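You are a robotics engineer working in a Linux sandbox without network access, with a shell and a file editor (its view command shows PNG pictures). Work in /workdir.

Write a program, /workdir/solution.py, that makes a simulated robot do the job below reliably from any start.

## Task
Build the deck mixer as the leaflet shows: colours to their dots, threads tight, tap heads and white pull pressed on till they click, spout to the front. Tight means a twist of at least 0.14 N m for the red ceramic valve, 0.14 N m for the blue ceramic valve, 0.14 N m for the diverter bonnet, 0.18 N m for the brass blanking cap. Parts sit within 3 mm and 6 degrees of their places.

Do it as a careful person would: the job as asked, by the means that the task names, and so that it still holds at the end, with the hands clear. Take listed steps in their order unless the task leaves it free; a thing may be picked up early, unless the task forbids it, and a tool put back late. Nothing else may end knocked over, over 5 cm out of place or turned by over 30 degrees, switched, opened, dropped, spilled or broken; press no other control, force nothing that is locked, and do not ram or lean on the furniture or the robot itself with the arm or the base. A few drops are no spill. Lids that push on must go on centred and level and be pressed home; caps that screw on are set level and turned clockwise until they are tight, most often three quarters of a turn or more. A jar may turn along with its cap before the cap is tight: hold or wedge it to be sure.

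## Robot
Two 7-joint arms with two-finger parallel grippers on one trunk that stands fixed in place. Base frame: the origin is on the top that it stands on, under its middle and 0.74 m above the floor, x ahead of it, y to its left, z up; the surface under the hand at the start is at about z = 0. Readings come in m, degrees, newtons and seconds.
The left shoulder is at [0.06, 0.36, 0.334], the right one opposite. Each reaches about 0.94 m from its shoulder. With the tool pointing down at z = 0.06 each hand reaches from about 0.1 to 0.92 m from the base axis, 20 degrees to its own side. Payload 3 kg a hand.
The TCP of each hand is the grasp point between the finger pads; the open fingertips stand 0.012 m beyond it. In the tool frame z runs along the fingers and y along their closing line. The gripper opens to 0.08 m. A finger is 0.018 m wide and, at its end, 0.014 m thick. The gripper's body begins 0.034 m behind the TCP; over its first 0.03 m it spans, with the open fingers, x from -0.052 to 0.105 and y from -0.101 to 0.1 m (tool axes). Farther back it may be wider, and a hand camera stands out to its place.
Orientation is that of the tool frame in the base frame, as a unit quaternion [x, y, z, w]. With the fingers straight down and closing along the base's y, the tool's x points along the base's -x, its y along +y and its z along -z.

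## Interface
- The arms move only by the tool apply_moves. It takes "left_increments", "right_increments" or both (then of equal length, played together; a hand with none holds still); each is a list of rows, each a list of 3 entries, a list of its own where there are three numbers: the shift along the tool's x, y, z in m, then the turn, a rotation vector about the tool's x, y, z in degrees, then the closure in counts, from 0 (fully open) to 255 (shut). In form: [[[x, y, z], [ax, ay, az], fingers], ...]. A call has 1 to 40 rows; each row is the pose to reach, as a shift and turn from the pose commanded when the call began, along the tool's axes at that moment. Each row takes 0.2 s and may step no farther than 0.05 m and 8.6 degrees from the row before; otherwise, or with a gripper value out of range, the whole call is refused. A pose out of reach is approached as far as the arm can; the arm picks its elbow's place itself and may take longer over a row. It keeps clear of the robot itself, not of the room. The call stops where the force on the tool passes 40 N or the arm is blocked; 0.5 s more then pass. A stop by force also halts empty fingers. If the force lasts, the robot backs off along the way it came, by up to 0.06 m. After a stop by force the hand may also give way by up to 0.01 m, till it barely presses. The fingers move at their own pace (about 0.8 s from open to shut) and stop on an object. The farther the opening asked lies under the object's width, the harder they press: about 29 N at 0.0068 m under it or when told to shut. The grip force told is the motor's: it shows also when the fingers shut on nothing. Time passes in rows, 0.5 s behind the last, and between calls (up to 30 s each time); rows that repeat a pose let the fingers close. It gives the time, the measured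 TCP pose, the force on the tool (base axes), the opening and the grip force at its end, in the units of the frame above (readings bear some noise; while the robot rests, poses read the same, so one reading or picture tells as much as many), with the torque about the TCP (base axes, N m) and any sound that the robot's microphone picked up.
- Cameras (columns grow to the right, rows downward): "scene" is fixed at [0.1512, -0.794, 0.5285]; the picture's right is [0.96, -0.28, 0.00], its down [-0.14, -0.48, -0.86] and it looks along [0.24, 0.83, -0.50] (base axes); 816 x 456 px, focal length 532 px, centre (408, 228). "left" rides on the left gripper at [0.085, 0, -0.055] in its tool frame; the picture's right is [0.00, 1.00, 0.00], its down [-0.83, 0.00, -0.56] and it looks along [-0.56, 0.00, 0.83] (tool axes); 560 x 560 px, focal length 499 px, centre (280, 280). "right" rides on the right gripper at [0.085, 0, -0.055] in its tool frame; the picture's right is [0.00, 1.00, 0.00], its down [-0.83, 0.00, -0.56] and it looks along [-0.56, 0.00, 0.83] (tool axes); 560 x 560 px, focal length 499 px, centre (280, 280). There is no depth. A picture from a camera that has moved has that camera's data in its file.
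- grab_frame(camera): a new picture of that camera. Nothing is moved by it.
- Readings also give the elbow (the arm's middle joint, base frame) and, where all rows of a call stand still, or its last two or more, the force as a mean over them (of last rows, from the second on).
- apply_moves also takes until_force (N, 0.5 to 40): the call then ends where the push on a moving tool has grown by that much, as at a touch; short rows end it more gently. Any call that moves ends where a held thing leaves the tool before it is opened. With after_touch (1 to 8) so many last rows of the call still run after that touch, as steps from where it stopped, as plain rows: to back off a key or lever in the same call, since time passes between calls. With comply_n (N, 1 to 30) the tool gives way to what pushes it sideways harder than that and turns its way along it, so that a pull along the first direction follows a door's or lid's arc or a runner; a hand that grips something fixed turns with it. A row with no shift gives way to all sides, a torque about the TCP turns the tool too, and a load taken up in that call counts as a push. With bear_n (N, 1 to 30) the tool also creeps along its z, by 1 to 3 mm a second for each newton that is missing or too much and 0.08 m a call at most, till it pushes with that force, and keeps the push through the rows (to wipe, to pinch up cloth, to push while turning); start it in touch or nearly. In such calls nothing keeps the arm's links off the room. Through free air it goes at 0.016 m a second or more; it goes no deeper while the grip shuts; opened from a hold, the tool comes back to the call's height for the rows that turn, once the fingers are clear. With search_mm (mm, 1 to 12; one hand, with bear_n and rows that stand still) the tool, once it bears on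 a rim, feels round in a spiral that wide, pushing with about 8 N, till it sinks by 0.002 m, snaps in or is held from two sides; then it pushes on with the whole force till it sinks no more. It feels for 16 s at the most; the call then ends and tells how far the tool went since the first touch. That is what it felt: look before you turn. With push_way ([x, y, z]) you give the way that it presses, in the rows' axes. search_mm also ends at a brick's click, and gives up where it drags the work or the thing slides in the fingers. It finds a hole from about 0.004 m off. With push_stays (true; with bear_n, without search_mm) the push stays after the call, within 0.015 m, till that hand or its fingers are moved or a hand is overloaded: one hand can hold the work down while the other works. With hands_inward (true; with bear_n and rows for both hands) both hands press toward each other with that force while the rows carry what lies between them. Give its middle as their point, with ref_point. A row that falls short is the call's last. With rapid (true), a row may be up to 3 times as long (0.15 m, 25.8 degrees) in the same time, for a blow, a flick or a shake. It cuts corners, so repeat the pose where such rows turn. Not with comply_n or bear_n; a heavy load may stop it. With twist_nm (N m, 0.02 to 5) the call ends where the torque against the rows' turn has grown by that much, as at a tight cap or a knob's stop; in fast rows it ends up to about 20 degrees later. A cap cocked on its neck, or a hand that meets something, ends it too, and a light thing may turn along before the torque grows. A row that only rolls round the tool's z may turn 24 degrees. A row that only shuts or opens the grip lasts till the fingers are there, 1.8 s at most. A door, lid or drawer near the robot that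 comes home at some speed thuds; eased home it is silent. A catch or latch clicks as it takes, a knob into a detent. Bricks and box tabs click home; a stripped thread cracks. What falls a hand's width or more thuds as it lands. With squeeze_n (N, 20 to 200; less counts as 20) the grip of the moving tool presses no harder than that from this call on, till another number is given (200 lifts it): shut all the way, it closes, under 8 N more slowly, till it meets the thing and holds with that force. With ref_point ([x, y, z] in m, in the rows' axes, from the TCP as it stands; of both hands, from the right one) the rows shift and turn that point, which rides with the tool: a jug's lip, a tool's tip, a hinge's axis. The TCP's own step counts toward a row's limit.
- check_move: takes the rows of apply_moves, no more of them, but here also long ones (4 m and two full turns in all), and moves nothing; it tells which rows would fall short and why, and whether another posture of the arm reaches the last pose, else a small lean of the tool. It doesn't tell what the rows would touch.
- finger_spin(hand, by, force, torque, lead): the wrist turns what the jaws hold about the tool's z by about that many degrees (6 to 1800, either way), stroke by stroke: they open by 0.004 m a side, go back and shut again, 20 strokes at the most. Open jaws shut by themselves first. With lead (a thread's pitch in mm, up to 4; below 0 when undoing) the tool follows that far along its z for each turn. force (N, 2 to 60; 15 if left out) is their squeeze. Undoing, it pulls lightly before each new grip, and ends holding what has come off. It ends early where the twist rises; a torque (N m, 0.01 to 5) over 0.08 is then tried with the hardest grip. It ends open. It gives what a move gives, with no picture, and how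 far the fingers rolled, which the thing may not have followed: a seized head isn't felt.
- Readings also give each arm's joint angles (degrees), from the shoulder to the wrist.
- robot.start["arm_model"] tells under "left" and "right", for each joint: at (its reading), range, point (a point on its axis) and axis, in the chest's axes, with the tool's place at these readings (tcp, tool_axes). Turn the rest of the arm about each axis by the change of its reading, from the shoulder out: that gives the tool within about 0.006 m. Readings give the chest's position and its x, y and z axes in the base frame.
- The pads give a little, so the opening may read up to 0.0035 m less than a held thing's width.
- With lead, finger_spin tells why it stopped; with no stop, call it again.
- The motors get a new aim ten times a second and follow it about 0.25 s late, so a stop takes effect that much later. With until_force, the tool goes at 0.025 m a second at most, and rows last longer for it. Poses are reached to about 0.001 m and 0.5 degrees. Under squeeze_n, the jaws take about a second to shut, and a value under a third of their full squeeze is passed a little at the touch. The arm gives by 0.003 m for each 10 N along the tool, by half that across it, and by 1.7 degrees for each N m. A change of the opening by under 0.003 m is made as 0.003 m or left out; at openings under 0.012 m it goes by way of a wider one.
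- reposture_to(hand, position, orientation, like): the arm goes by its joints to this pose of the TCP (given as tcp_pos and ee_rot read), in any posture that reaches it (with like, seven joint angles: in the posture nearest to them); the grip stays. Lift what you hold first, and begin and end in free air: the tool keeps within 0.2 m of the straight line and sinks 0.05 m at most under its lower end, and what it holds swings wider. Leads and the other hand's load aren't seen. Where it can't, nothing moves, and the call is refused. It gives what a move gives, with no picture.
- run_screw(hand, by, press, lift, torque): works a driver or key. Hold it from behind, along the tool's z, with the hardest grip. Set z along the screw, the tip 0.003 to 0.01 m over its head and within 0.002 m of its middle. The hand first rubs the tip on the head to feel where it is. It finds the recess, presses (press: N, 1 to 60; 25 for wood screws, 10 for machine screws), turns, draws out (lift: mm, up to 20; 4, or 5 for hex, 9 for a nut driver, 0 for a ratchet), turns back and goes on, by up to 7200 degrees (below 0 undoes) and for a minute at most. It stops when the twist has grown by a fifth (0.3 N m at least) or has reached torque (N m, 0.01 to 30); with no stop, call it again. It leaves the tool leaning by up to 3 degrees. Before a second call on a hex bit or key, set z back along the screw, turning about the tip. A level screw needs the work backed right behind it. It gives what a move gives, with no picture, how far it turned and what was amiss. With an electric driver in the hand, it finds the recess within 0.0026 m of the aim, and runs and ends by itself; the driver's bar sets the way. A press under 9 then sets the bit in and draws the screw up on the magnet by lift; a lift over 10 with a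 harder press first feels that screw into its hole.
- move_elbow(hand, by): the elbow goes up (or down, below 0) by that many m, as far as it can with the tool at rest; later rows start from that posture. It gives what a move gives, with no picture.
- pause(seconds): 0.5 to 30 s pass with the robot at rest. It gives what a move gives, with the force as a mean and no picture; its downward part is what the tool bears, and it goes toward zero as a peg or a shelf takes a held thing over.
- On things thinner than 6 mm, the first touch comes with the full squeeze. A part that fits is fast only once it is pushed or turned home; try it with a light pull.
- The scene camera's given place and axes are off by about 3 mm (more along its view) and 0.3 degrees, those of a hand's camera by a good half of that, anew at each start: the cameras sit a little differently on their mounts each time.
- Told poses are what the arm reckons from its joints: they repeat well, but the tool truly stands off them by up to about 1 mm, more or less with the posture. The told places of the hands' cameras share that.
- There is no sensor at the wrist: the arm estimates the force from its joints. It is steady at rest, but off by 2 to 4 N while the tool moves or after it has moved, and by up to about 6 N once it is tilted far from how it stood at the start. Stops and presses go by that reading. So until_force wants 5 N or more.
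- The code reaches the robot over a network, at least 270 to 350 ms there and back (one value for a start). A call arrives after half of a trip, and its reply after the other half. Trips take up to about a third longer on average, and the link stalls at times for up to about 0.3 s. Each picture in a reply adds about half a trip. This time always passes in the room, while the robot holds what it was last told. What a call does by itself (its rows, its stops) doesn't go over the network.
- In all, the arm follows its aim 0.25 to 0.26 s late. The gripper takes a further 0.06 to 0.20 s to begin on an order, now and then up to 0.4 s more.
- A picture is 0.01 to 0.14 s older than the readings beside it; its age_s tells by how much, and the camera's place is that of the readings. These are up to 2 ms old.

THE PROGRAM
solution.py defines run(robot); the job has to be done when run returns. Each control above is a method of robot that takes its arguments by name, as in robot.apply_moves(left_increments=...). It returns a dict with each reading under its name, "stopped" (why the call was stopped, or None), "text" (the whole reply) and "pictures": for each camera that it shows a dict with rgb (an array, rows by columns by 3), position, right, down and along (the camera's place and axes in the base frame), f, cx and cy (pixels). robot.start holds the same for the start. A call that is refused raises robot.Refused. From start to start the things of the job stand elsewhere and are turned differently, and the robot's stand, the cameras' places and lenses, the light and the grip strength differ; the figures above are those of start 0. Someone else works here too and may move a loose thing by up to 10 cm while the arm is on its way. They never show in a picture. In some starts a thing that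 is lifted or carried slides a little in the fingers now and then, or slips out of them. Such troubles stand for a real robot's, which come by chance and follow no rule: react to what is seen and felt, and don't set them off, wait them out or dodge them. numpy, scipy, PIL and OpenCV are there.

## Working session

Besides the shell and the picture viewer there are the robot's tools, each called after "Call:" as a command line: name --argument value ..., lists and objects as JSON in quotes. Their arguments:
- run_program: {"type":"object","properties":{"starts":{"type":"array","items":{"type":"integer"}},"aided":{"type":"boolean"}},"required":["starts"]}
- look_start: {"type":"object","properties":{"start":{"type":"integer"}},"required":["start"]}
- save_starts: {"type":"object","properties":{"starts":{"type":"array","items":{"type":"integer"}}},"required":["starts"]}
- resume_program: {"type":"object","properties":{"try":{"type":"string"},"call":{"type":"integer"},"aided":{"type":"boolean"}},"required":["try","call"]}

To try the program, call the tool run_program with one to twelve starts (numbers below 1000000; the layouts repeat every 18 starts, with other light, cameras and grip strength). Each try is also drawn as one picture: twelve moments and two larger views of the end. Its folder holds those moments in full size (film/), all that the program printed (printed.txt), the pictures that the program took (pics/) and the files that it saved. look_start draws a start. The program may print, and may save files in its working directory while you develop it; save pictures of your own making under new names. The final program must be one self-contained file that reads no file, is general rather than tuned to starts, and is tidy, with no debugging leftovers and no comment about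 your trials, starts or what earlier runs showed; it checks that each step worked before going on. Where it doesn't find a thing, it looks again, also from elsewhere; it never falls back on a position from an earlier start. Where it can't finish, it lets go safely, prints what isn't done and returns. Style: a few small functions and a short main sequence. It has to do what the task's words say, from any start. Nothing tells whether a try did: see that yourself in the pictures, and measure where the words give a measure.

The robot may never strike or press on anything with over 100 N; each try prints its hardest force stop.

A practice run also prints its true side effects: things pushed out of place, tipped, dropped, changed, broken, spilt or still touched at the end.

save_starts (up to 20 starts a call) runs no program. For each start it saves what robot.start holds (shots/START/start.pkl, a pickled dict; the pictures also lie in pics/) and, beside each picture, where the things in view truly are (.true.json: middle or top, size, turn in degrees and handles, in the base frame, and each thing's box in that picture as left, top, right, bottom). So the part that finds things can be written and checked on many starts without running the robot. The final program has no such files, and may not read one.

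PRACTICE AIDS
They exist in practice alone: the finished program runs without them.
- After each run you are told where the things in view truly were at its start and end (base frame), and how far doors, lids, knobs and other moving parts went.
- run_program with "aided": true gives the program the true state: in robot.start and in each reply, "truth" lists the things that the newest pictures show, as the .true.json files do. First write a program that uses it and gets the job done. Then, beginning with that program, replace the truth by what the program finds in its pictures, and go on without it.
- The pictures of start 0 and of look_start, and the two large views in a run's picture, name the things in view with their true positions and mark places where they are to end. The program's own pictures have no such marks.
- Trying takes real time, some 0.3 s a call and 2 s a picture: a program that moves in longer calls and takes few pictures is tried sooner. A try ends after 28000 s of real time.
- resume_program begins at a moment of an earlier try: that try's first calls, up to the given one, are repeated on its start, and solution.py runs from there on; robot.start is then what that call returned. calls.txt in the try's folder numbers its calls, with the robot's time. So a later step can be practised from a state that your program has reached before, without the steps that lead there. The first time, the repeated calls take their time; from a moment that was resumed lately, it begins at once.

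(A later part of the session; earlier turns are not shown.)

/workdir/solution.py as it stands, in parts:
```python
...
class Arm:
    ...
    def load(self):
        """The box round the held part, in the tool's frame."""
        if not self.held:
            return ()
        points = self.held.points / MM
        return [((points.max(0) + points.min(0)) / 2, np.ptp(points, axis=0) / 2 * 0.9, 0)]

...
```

View /workdir/runs/044_start237/film.png

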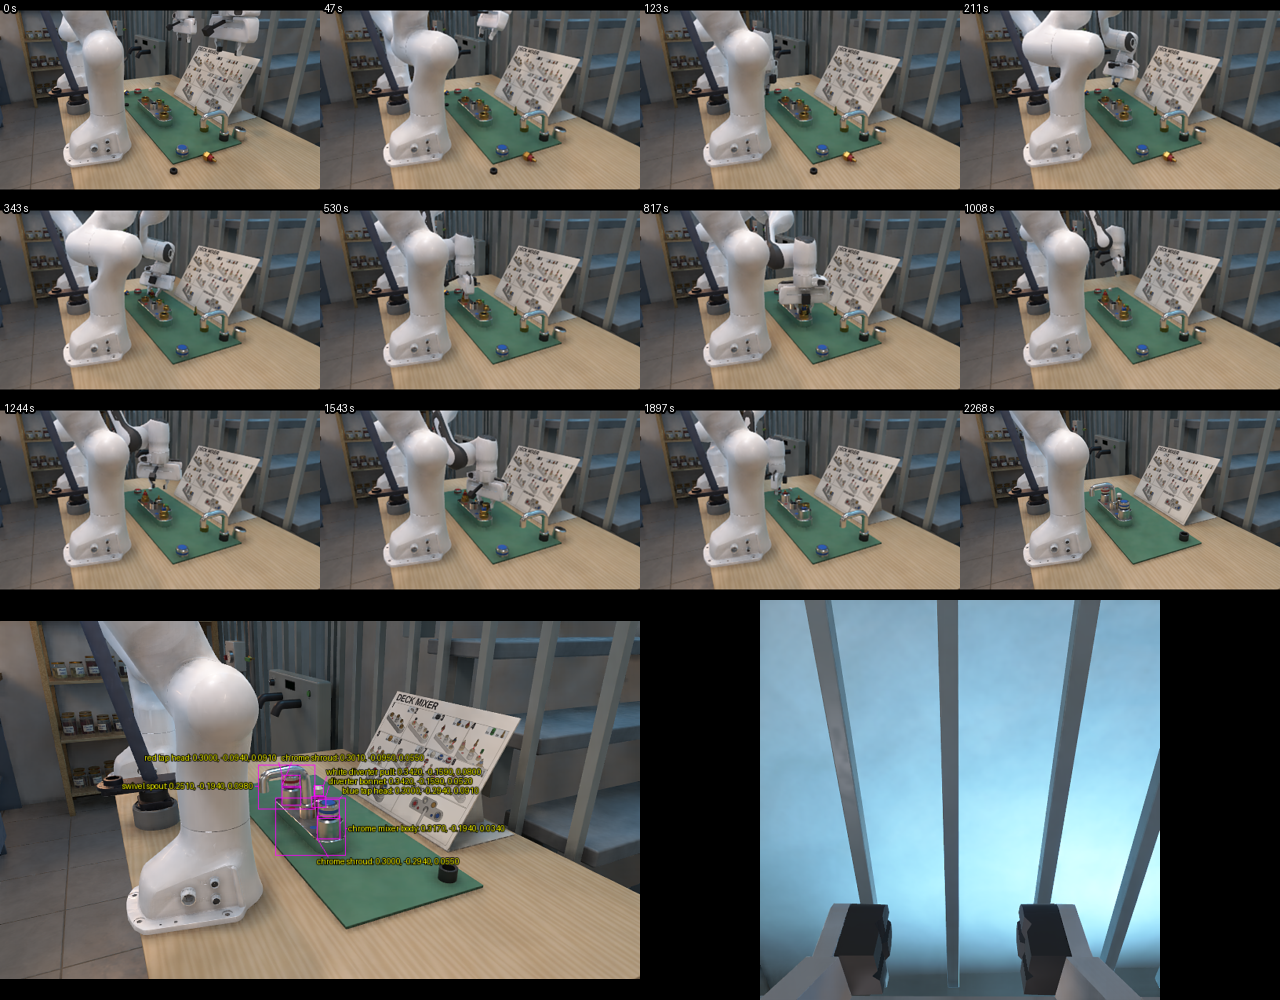

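View /workdir/runs/044_start250/film.png

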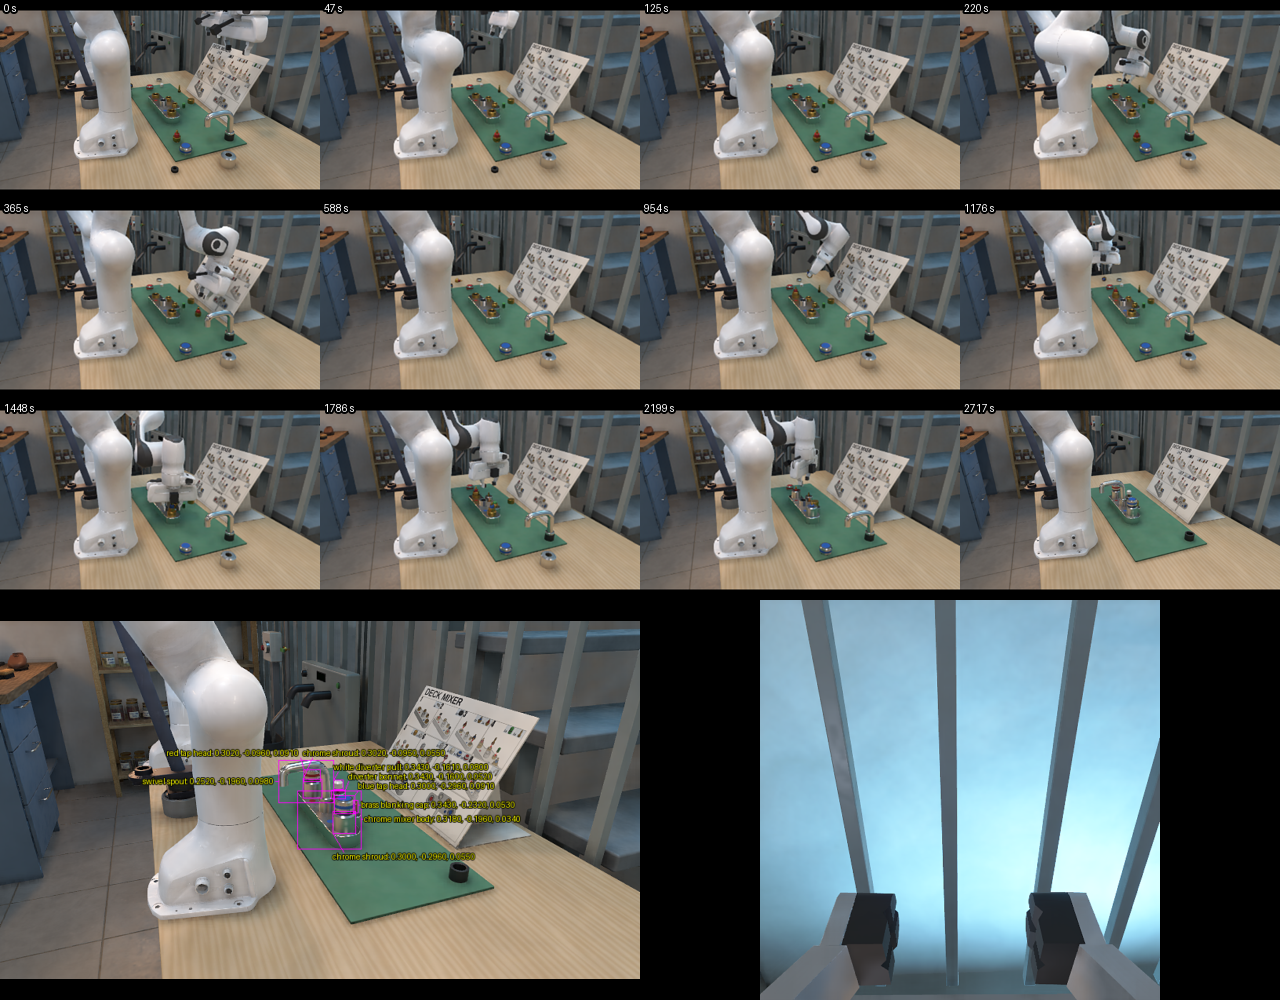

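```bash
cd /workdir; ls runs/044_start250/film | head -20; for s in 250 251 248; do echo "== $s"; awk '{ $1="";$2="";$3=""; print }' runs/044_start$s/calls.txt | sed 's/[0-9.]\+/N/g' | sort | uniq -c | sort -rn | head -20; done; ls runs/044_start250/pics | head; ls runs/044_start250/pics | wc -l; cat dev/sheet2.py
```

```text
00_0s.png
01_47s.png
02_125s.png
03_220s.png
04_365s.png
05_588s.png
06_954s.png
07_1176s.png
08_1448s.png
09_1786s.png
10_2199s.png
11_2717s.png
== 250
   1008    apply_moves
    198    grab_frame
    172    reposture_to
     85    check_move
== 251
    834    apply_moves
    163    grab_frame
    156    reposture_to
     80    check_move
== 248
    727    apply_moves
    134    grab_frame
    117    reposture_to
     58    check_move
000_left.json
000_left.png
000_right.json
000_right.png
000_scene.json
000_scene.png
012_left.json
012_left.png
015_left.json
015_left.png
402
import sys, glob, cv2, json, numpy as np
run, out, cols, ims = sys.argv[1], sys.argv[2], int(sys.argv[3]), []
for n in sys.argv[4:]:
    f = sorted((x for x in glob.glob(f'/workdir/runs/{run}/pics/*.png') if '/000_' not in x), key=lambda x: int(x.split('/')[-1].split('_')[0]))[int(n)]
    im = cv2.resize(cv2.imread(f), (400, 400), interpolation=cv2.INTER_AREA); j = json.load(open(f[:-3] + 'json'))
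    yaw = np.degrees(np.arctan2(j['right'][0], -j['right'][1]))
    cv2.putText(im, '%s yaw %.0f %s' % ('#' + n + ' ' + f.split('_')[-1][:-4], yaw, np.round(np.array(j['position']) * 1000).astype(int)), (4, 14), 0, 0.45, (0, 255, 255), 1, cv2.LINE_AA); ims.append(im)
ims += [ims[0] * 0] * (-len(ims) % cols)
cv2.imwrite(out, np.vstack([np.hstack(ims[i:i + cols]) for i in range(0, len(ims), cols)]))
```

```bash
cd /workdir; python3 - <<'E'
from PIL import Image, ImageDraw
import glob,os
S=[237,243,247,250,238,239,240,246,251,234,245,248]
W,H=480,270
sheet=Image.new('RGB',(W*3,H*4))
for i,s in enumerate(S):
    fs=sorted(glob.glob(f'runs/044_start{s}/film/*'))
    print(s,[os.path.basename(f) for f in fs][-4:])
E
```

```text
237 ['08_1244s.png', '09_1543s.png', '10_1897s.png', '11_2268s.png']
243 ['08_1409s.png', '09_1753s.png', '10_2176s.png', '11_2642s.png']
247 ['08_1213s.png', '09_1493s.png', '10_1841s.png', '11_2200s.png']
250 ['08_1448s.png', '09_1786s.png', '10_2199s.png', '11_2717s.png']
238 ['08_1194s.png', '09_1396s.png', '10_1718s.png', '11_2012s.png']
239 ['08_1123s.png', '09_1312s.png', '10_1616s.png', '11_1894s.png']
240 ['08_1058s.png', '09_1303s.png', '10_1526s.png', '11_1834s.png']
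246 ['08_1099s.png', '09_1355s.png', '10_1668s.png', '11_1995s.png']
251 ['08_1231s.png', '09_1605s.png', '10_1976s.png', '11_2350s.png']
234 ['08_995s.png', '09_1235s.png', '10_1444s.png', '11_1690s.png']
245 ['08_1204s.png', '09_1490s.png', '10_1742s.png', '11_2038s.png']
248 ['08_1089s.png', '09_1287s.png', '10_1585s.png', '11_1926s.png']
```

```bash
cd /workdir; python3 - <<'E'
import cv2, glob, json, numpy as np
B={237:(.317,-.194),243:(.314,-.194),247:(.315,-.194),250:(.318,-.196),238:(.265,-.044),239:(.316,.005),240:(.266,.056),246:(.266,-.045),251:(.308,-.107),234:(.313,-.037),245:(.316,-.145),248:(.315,.105)}
ims=[]
for s,(x,y) in B.items():
    f=sorted(glob.glob(f'runs/044_start{s}/film/*'))[-1]
    im=cv2.imread(f); j=json.load(open(f'runs/044_start{s}/pics/000_scene.json'))
    d=np.array([x+0.04,y,0.05])-np.array(j['position'])
    z=d@np.array(j['along']); k=im.shape[1]/816
    u=(j['cx']+j['f']*(d@np.array(j['right']))/z)*k; v=(j['cy']+j['f']*(d@np.array(j['down']))/z)*k
    c=cv2.getRectSubPix(im,(int(200*k),int(170*k)),(float(u),float(v)))
    c=cv2.resize(c,(400,340),interpolation=cv2.INTER_CUBIC)
    cv2.putText(c,str(s),(5,18),0,0.6,(0,255,255),2); ims.append(c)
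cv2.imwrite('dev/end044.png',np.vstack([np.hstack(ims[i:i+4]) for i in range(0,12,4)]))
E
grep -n -i "stop" solution.py | head -40
```

```text
513:        if 'left the tool' in (reply.get('stopped') or ''):
526:            stop = self.call('apply_moves', **{self.hand + '_increments': part}, **options)['stopped']
527:            if stop and ('asked' in stop or 'bear_n' in options or 'until_force' in options and 'force' in stop):
529:            if stop:
530:                raise Trouble(stop)
673:                if reply['stopped']:
674:                    raise Trouble(reply['stopped'])
1417:SHY = 0.005  # planned poses stop this far over a surface; the rest of the way is felt
1752:# Heights in mm: `top` is where the part's foot may first meet something, `rim` what stops the fingers,
```

View /workdir/dev/end044.png

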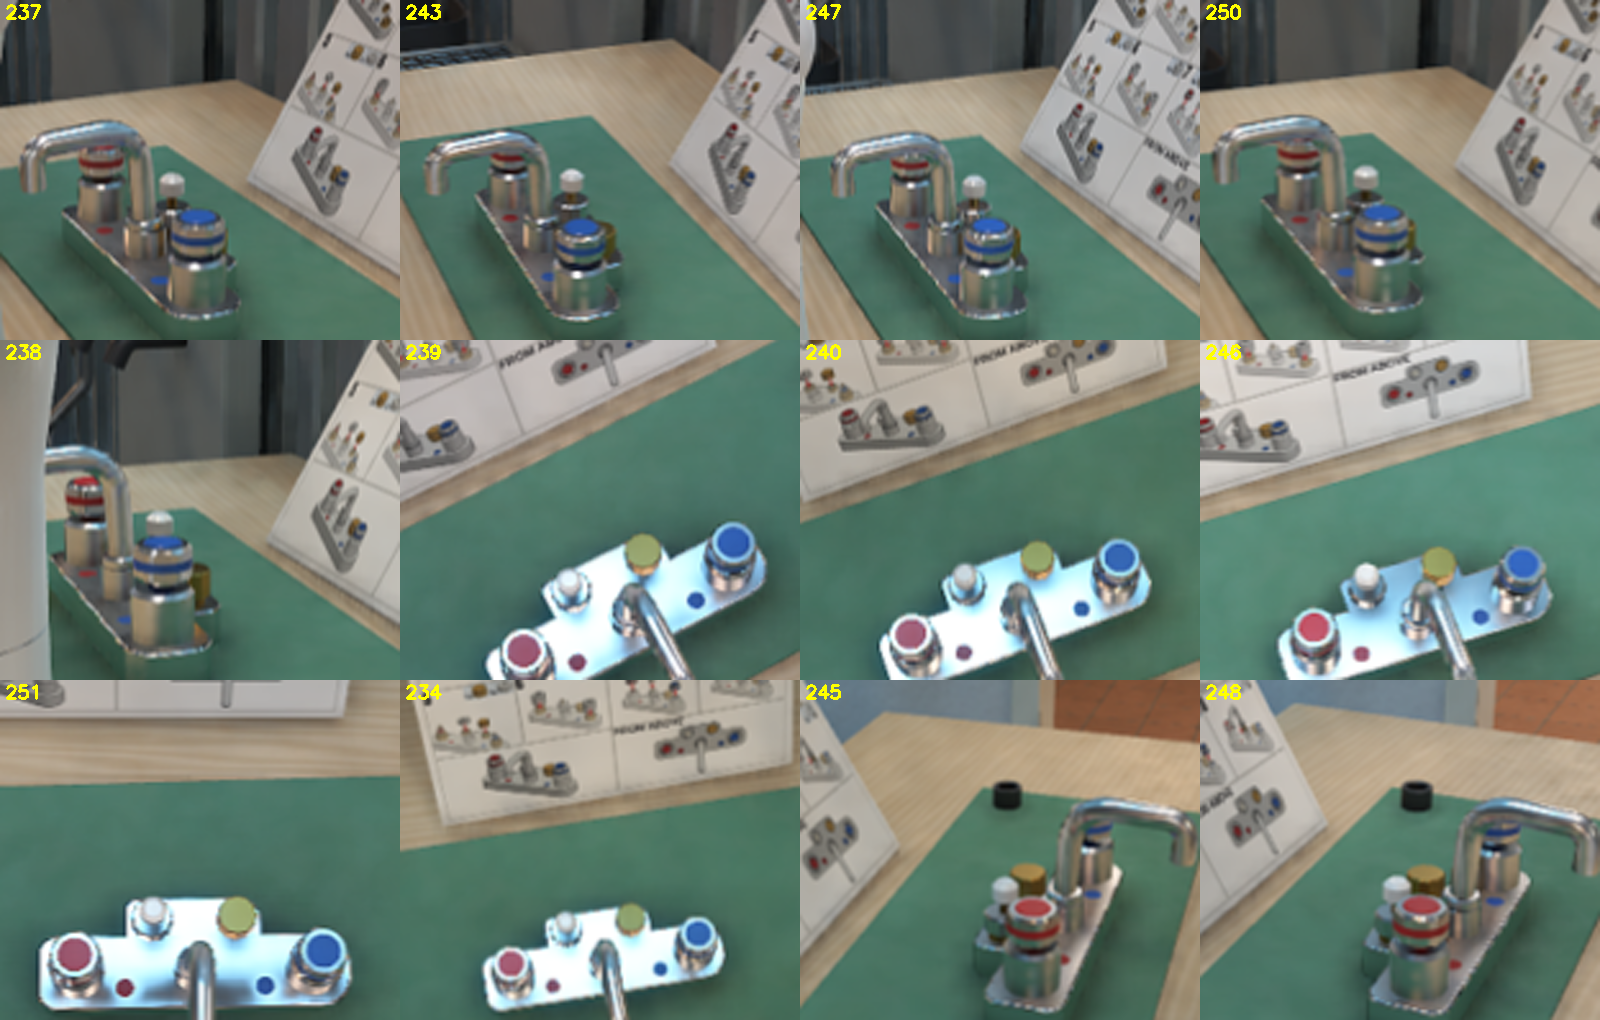

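```bash
cd /workdir; sed -n 505,532p solution.py; grep -n -i -E "twist|click|tight" solution.py; sed -n 1745,1824p solution.py
```

```text
    def call(self, control, **arguments):
        try:
            reply = getattr(self.robot, control)(**arguments)
        except self.robot.Refused as refusal:
            raise Refusal(f'{control} was refused: {refusal}')
        self.readings.update(reply)
        self.heard += ''.join(line for line in reply['text'].splitlines() if line.startswith('heard'))
        if 'left the tool' in (reply.get('stopped') or ''):
            self.held = None
            raise Trouble('it slipped out of the fingers')
        return reply

    def rows(self, rows, **options):
        """Plays rows of (shift, turn) in the tool's axes. Tells whether they ended at a touch or twist that was asked for."""
        for start in range(0, len(rows), 40):
            done = rows[start - 1] if start else (np.zeros(3), np.zeros(3))
            back = Rotation.from_rotvec(done[1], degrees=True).inv()
            part = [[back.apply(np.array(shift) - done[0]).tolist(),
                     (back * Rotation.from_rotvec(spin, degrees=True)).as_rotvec(degrees=True).tolist(), self.grip]
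                    for shift, spin in rows[start:start + 40]]
            stop = self.call('apply_moves', **{self.hand + '_increments': part}, **options)['stopped']
            if stop and ('asked' in stop or 'bear_n' in options or 'until_force' in options and 'force' in stop):
                return True
            if stop:
                raise Trouble(stop)
        return False

442:            twist = Rotation.from_matrix(goal @ np.swapaxes(R[:, 6] @ self.axes, 1, 2)).as_rotvec()
443:            error = np.c_[p - tcp, 0.3 * twist]
519:        """Plays rows of (shift, turn) in the tool's axes. Tells whether they ended at a touch or twist that was asked for."""
535:        twist = np.zeros(3) if R is None else Rotation.from_matrix(self.R.T @ R).as_rotvec(degrees=True)
536:        n = int(np.ceil(max(np.linalg.norm(shift) / speed, np.linalg.norm(twist) / spin, 0.2) * 5 - 1e-6))
537:        return [(shift * k / n, twist * k / n) for k in range(1, n + 1)]
557:        rows = [[shift.tolist(), twist.tolist(), self.grip] for shift, twist in (self.line(*pose)[-1] for pose in poses)]
1673:def twist_borne(arm, opening):
1674:    """Leans on the thread by a few degrees and lets go. Returns the twist that it bore."""
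1675:    def twists(degrees):
1680:    loaded = np.mean(list(twists(1.5)))
1683:    return loaded - np.mean(list(twists(0)))
1687:    """Turns the part clockwise, stroke by stroke, till it has repeatedly borne well over the twist that makes it tight."""
1697:        arm.shut(170 * step.twist + 6 * (len(spares) > 1))  # a grip that slips before the thread is overstrained
1699:        stiff = arm.roll(stroke - rolled, 8, twist_nm=0.3) or arm.read('ft_torque')[2] - idle > 0.16
1701:        spare = twist_borne(arm, opening) - step.twist if stiff else 0
1711:    raise Trouble(f'the {step.kind.name} does not get tight')
1714:def clicked(bench):
1719:    """Presses the part home with the fingertips, harder and harder till it clicks; a seal lightly, with one finger."""
1731:        if not clicked(bench):
1733:    if step.kind is not SEAL and not clicked(bench):
1734:        raise Trouble(f'the {step.kind.name} does not click')
1742:    arm = screw(bench, step) if step.twist else press(bench, step)
1753:# `rest` where the part comes to rest when let go, and `seat` where it has to end. `twist` makes a thread tight.
1754:Step = namedtuple('Step', 'kind site top rim rest seat twist', defaults=(0,))
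    part = inspect(arm, step)
    if not part or part.foot[2] > (step.seat + play(step)) * MM or part.tilt > 8:
        raise Trouble(f'the {step.kind.name} is not down on its seat')


# ------------------------------------------------------------------ the job

# Heights in mm: `top` is where the part's foot may first meet something, `rim` what stops the fingers,
# `rest` where the part comes to rest when let go, and `seat` where it has to end. `twist` makes a thread tight.
Step = namedtuple('Step', 'kind site top rim rest seat twist', defaults=(0,))
STEPS = [Step(SEAL, HOT, 52, 52, 36, 36), Step(SEAL, COLD, 52, 52, 36, 36),
         Step(RED_VALVE, HOT, 52, 52, 51, 46, 0.14), Step(BLUE_VALVE, COLD, 52, 52, 51, 46, 0.14),
         Step(PISTON, DIVERTER, 54, 54, 36, 36), Step(CHECK, OUTLET, 53, 53, 36, 36),
         Step(BONNET, DIVERTER, 79, 0, 48, 44, 0.14), Step(CAP, OUTLET, 60, 0, 47.5, 43, 0.18),
         Step(SHROUD, HOT, 91, 0, 36, 36), Step(SHROUD, COLD, 91, 0, 36, 36),
         Step(RED_HEAD, HOT, 91, 0, 83, 78), Step(BLUE_HEAD, COLD, 91, 0, 83, 78), Step(PULL, DIVERTER, 79, 0, 72, 71),
         Step(SPOUT, MIDDLE, 61, 0, 36, 36)]


def free_hands(bench):
    """Backs the hands out of what they were at, and puts down whatever they still hold."""
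    for arm in bench.arms:
        if not arm.held or arm.opening < 0.003:
            let_go(arm)
        if arm.way_out:
            back_off(arm)
        if arm.held:
            put_down(arm, dict.fromkeys(bench.arms, 1))


def take_stock(bench, step):
    """After a mishap: sees whether the step's part is on its site, and if not, surveys the bench anew."""
    option = bench.leaflet and reach(bench, [option._replace(p=option.p + UP * (HOVER - 0.01), back=0.01)
                                             for arm in bench.arms for option in site_options(arm, step)])
    if not (option and inspect(option.arm, step)):
        survey(bench)


def carry_out(bench, number, step):
    """Does one step of the leaflet, with fresh tries after mishaps. Tells whether it is done."""
    for arm in bench.arms:
        arm.heard = ''
    for attempt in range(9):
        try:
            if attempt:
                free_hands(bench)
                del bench.fitted[number:]
            if attempt or not number:
                take_stock(bench, step)
            if len(bench.fitted) == number:
                place(bench, step)
            drive_home(bench, step)
            return True
        except (Trouble, ValueError, cv2.error) as trouble:  # the last two come of pictures that make no sense
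            print(f'{step.kind.name}: {trouble}')
    return False


def stand_back(bench):
    """Frees the hands and parks the arms, as far as that can be done safely."""
    for action in [lambda: free_hands(bench)] + [lambda arm=arm: arm.travel(PARKED) for arm in bench.arms]:
        try:
            action()
        except Trouble as trouble:
            print(f'standing back: {trouble}')


def run(robot):
    bench, readings = Bench(), dict(robot.start)
    bench.arms = [Arm(robot, hand, readings, bench) for hand in ('left', 'right')]
    for arm in bench.arms:  # up over the leaflet, and back from it
        high = arm.p * [1, 1, 0] + UP * 0.36
        arm.way_out = [(high, arm.R), (np.minimum(high, [0.46, 1, 1]), arm.R)]
    for number, step in enumerate(STEPS):
        if not carry_out(bench, number, step):
            print('Not done:', ', '.join(step.kind.name for step in STEPS[number:]))
            break
    else:
        print('The mixer is built.')
    stand_back(bench)
```

```bash
cd /workdir; for s in 237 243 247 250 238 239 240 246 251 234 245 248; do md5sum runs/044_start$s/solution.py | cut -c1-8; done | sort | uniq -c; ls runs/044_start251/pics/*.png | sed 's/.*\///' | grep -v '^000' | sort -n | tr '\n' ' '; cat runs/044_start251/pics/012_left.json 2>/dev/null | head -c 600; grep -n -E "open\(|pickle|imread|imwrite|truth|np\.load|np\.save" solution.py
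```

```text
     12 75e73980
013_left.png 015_left.png 018_left.png 020_left.png 023_left.png 025_left.png 028_left.png 030_left.png 039_right.png 042_right.png 044_right.png 047_right.png 049_right.png 052_right.png 054_right.png 057_right.png 063_right.png 066_right.png 069_right.png 079_right.png 098_right.png 106_right.png 113_right.png 114_right.png 121_right.png 133_left.png 141_left.png 149_left.png 150_left.png 156_left.png 166_left.png 173_left.png 182_left.png 183_left.png 190_left.png 197_left.png 286_left.png 297_right.png 299_right.png 302_right.png 311_right.png 334_left.png 336_left.png 339_left.png 347_left.png 364_left.png 372_left.png 379_left.png 380_left.png 386_left.png 393_left.png 468_left.png 475_left.png 477_left.png 480_left.png 495_left.png 497_left.png 500_left.png 509_left.png 511_left.png 513_left.png 515_left.png 517_left.png 519_left.png 521_left.png 523_left.png 530_right.png 533_right.png 535_right.png 537_right.png 539_right.png 541_right.png 543_right.png 545_right.png 551_right.png 553_right.png 556_right.png 564_right.png 585_left.png 587_left.png 590_left.png 597_left.png 599_left.png 602_left.png 611_left.png 631_left.png 639_left.png 645_left.png 646_left.png 652_left.png 662_right.png 664_right.png 667_right.png 676_right.png 696_left.png 699_left.png 707_left.png 726_left.png 733_left.png 740_left.png 741_left.png 747_left.png 757_right.png 764_right.png 771_right.png 772_right.png 779_right.png 785_right.png 866_right.png 876_left.png 883_left.png 889_left.png 890_left.png 896_left.png 903_left.png 990_left.png 996_left.png 1004_left.png 1011_left.png 1012_left.png 1018_left.png 1028_right.png 1030_right.png 1033_right.png 1041_right.png 1065_left.png 1072_left.png 1079_left.png 1080_left.png 1086_left.png 1095_right.png 1103_right.png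 1109_right.png 1110_right.png 1116_right.png 1122_right.png 1131_right.png 1138_right.png 1140_right.png 1148_right.png 1172_left.png 1179_left.png 1185_left.png 1186_left.png 1193_left.png 1199_left.png 1208_left.png 1215_left.png 1222_left.png 1228_left.png 1229_left.png 1235_left.png 1240_left.png 1248_left.png 1257_right.png 1259_right.png 1262_right.png 1276_right.png 1278_right.png 1281_right.png 1289_right.png 1291_right.png 1294_right.png 
```

```bash
cd /workdir; python3 - <<'E'
import cv2, numpy as np, json
names='475_left 477_left 480_left 495_left 497_left 500_left 509_left 551_right 564_right 585_left 611_left 631_left'.split()
ims=[]
for n in names:
    im=cv2.resize(cv2.imread(f'runs/044_start251/pics/{n}.png'),(400,400),interpolation=cv2.INTER_AREA)
    j=json.load(open(f'runs/044_start251/pics/{n}.json'))
    cv2.putText(im,f"{n} {np.round(np.array(j['position'])*1000).astype(int)}",(4,14),0,0.45,(0,255,255),1,cv2.LINE_AA); ims.append(im)
cv2.imwrite('dev/stop251.png',np.vstack([np.hstack(ims[i:i+4]) for i in range(0,12,4)]))
E
sed -n 1686,1735p solution.py
```

```text
def screw(bench, step):
    """Turns the part clockwise, stroke by stroke, till it has repeatedly borne well over the twist that makes it tight."""
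    opening, height = 2 * step.kind.radius + 0.008, step.seat + min(step.kind.grip / MM, 20)  # a valve by its hexagon
    option = must(reach(bench, [
        Option(abs(yaw - stroke / 2) / 10 + 120 - stroke, arm, bench.on_body(step.site, height + 3), tool(yaw), opening,
               sweep=stroke + 8) for stroke in (120, 60) for yaw in range(-180, 180, 6) for arm in bench.arms]), 'the thread')
    arm, R, stroke, rolled, spares = option.arm, option.R, option.sweep - 8, 0, []
    check_body(arm)
    p = bench.on_body(step.site, height)
    close_in(arm, p, R, leeway=0.004)
    for _ in range(45):
        arm.shut(170 * step.twist + 6 * (len(spares) > 1))  # a grip that slips before the thread is overstrained
        idle = arm.read('ft_torque')[2]
        stiff = arm.roll(stroke - rolled, 8, twist_nm=0.3) or arm.read('ft_torque')[2] - idle > 0.16
        rolled = (rolled_from(R, arm.R) + 4) % 60 - 4  # going back by sixths keeps the jaws on flats
        spare = twist_borne(arm, opening) - step.twist if stiff else 0
        if spare > 0.04:
            spares.append(spare)
        arm.set_opening(opening)
        arm.stay(2)
        arm.roll(rolled - rolled_from(R, arm.R), 16)
        if np.linalg.norm(arm.p - p) > 0.0012 or angle(arm.R[:, 2], -UP) > 0.8:
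            arm.move(p, R @ turn(UP, rolled), settle=1)
        if len(spares) > 1 and sum(spares) > 0.22:
            return arm
    raise Trouble(f'the {step.kind.name} does not get tight')


def clicked(bench):
    return any('snap' in arm.heard for arm in bench.arms)


def press(bench, step):
    """Presses the part home with the fingertips, harder and harder till it clicks; a seal lightly, with one finger."""
    opening, aside, forces = (0.04, 0.026, [8]) if step.kind is SEAL else (0, 0, [12, 18, 24, 30])
    top = max(step.rim, step.rest + step.kind.height / MM) + FINGERTIP / MM
    option = must(reach(bench, [
        Option(abs(yaw) / 10, arm, bench.on_body(step.site, top + 6) - tool(yaw)[:, 1] * aside, tool(yaw), opening)
        for yaw in range(-180, 180, 15) for arm in bench.arms]), 'the ' + step.kind.name)
    arm, R = option.arm, option.R
    check_body(arm)
    p = bench.on_body(step.site, top) - R[:, 1] * aside
    close_in(arm, p + UP * 0.004, R, leeway=0.006)
    arm.move(p - UP * 0.005, R, speed=0.008, until_force=7)
    for force in forces:
        if not clicked(bench):
            arm.stay(8, bear_n=force)
    if step.kind is not SEAL and not clicked(bench):
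        raise Trouble(f'the {step.kind.name} does not click')
    return arm
```

View /workdir/dev/stop251.png

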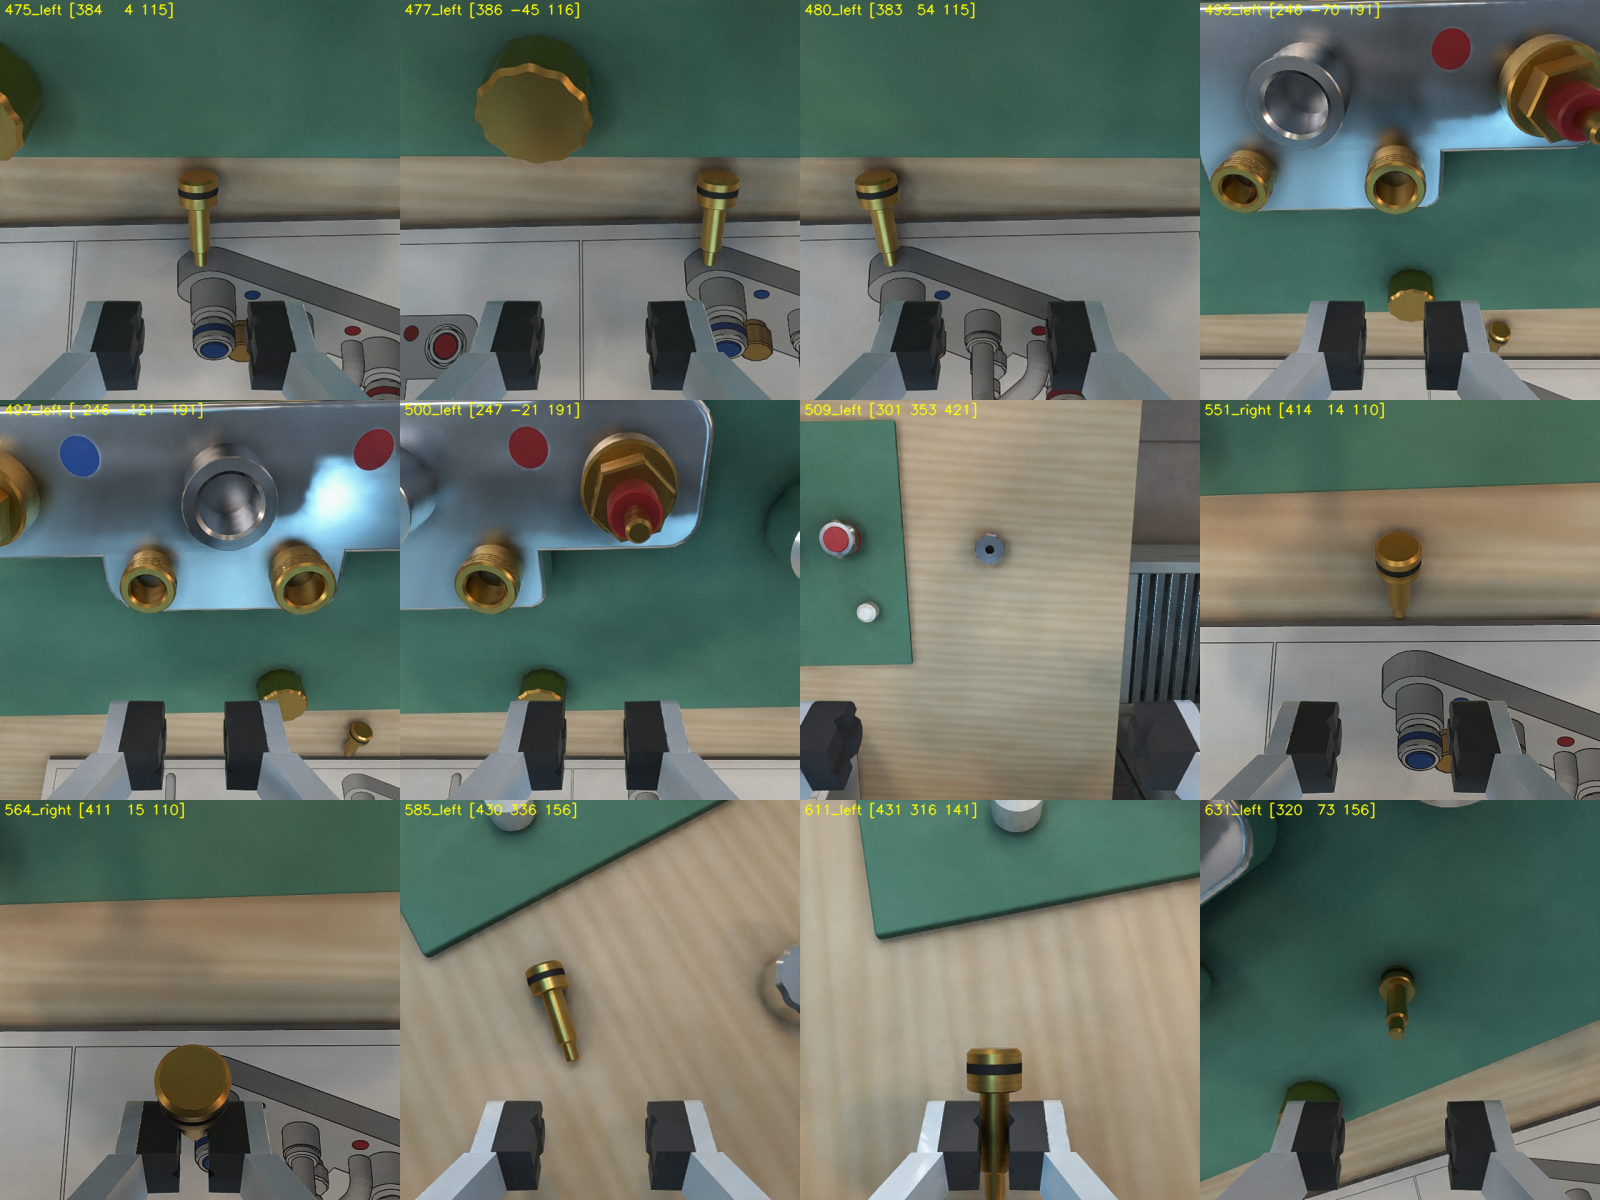

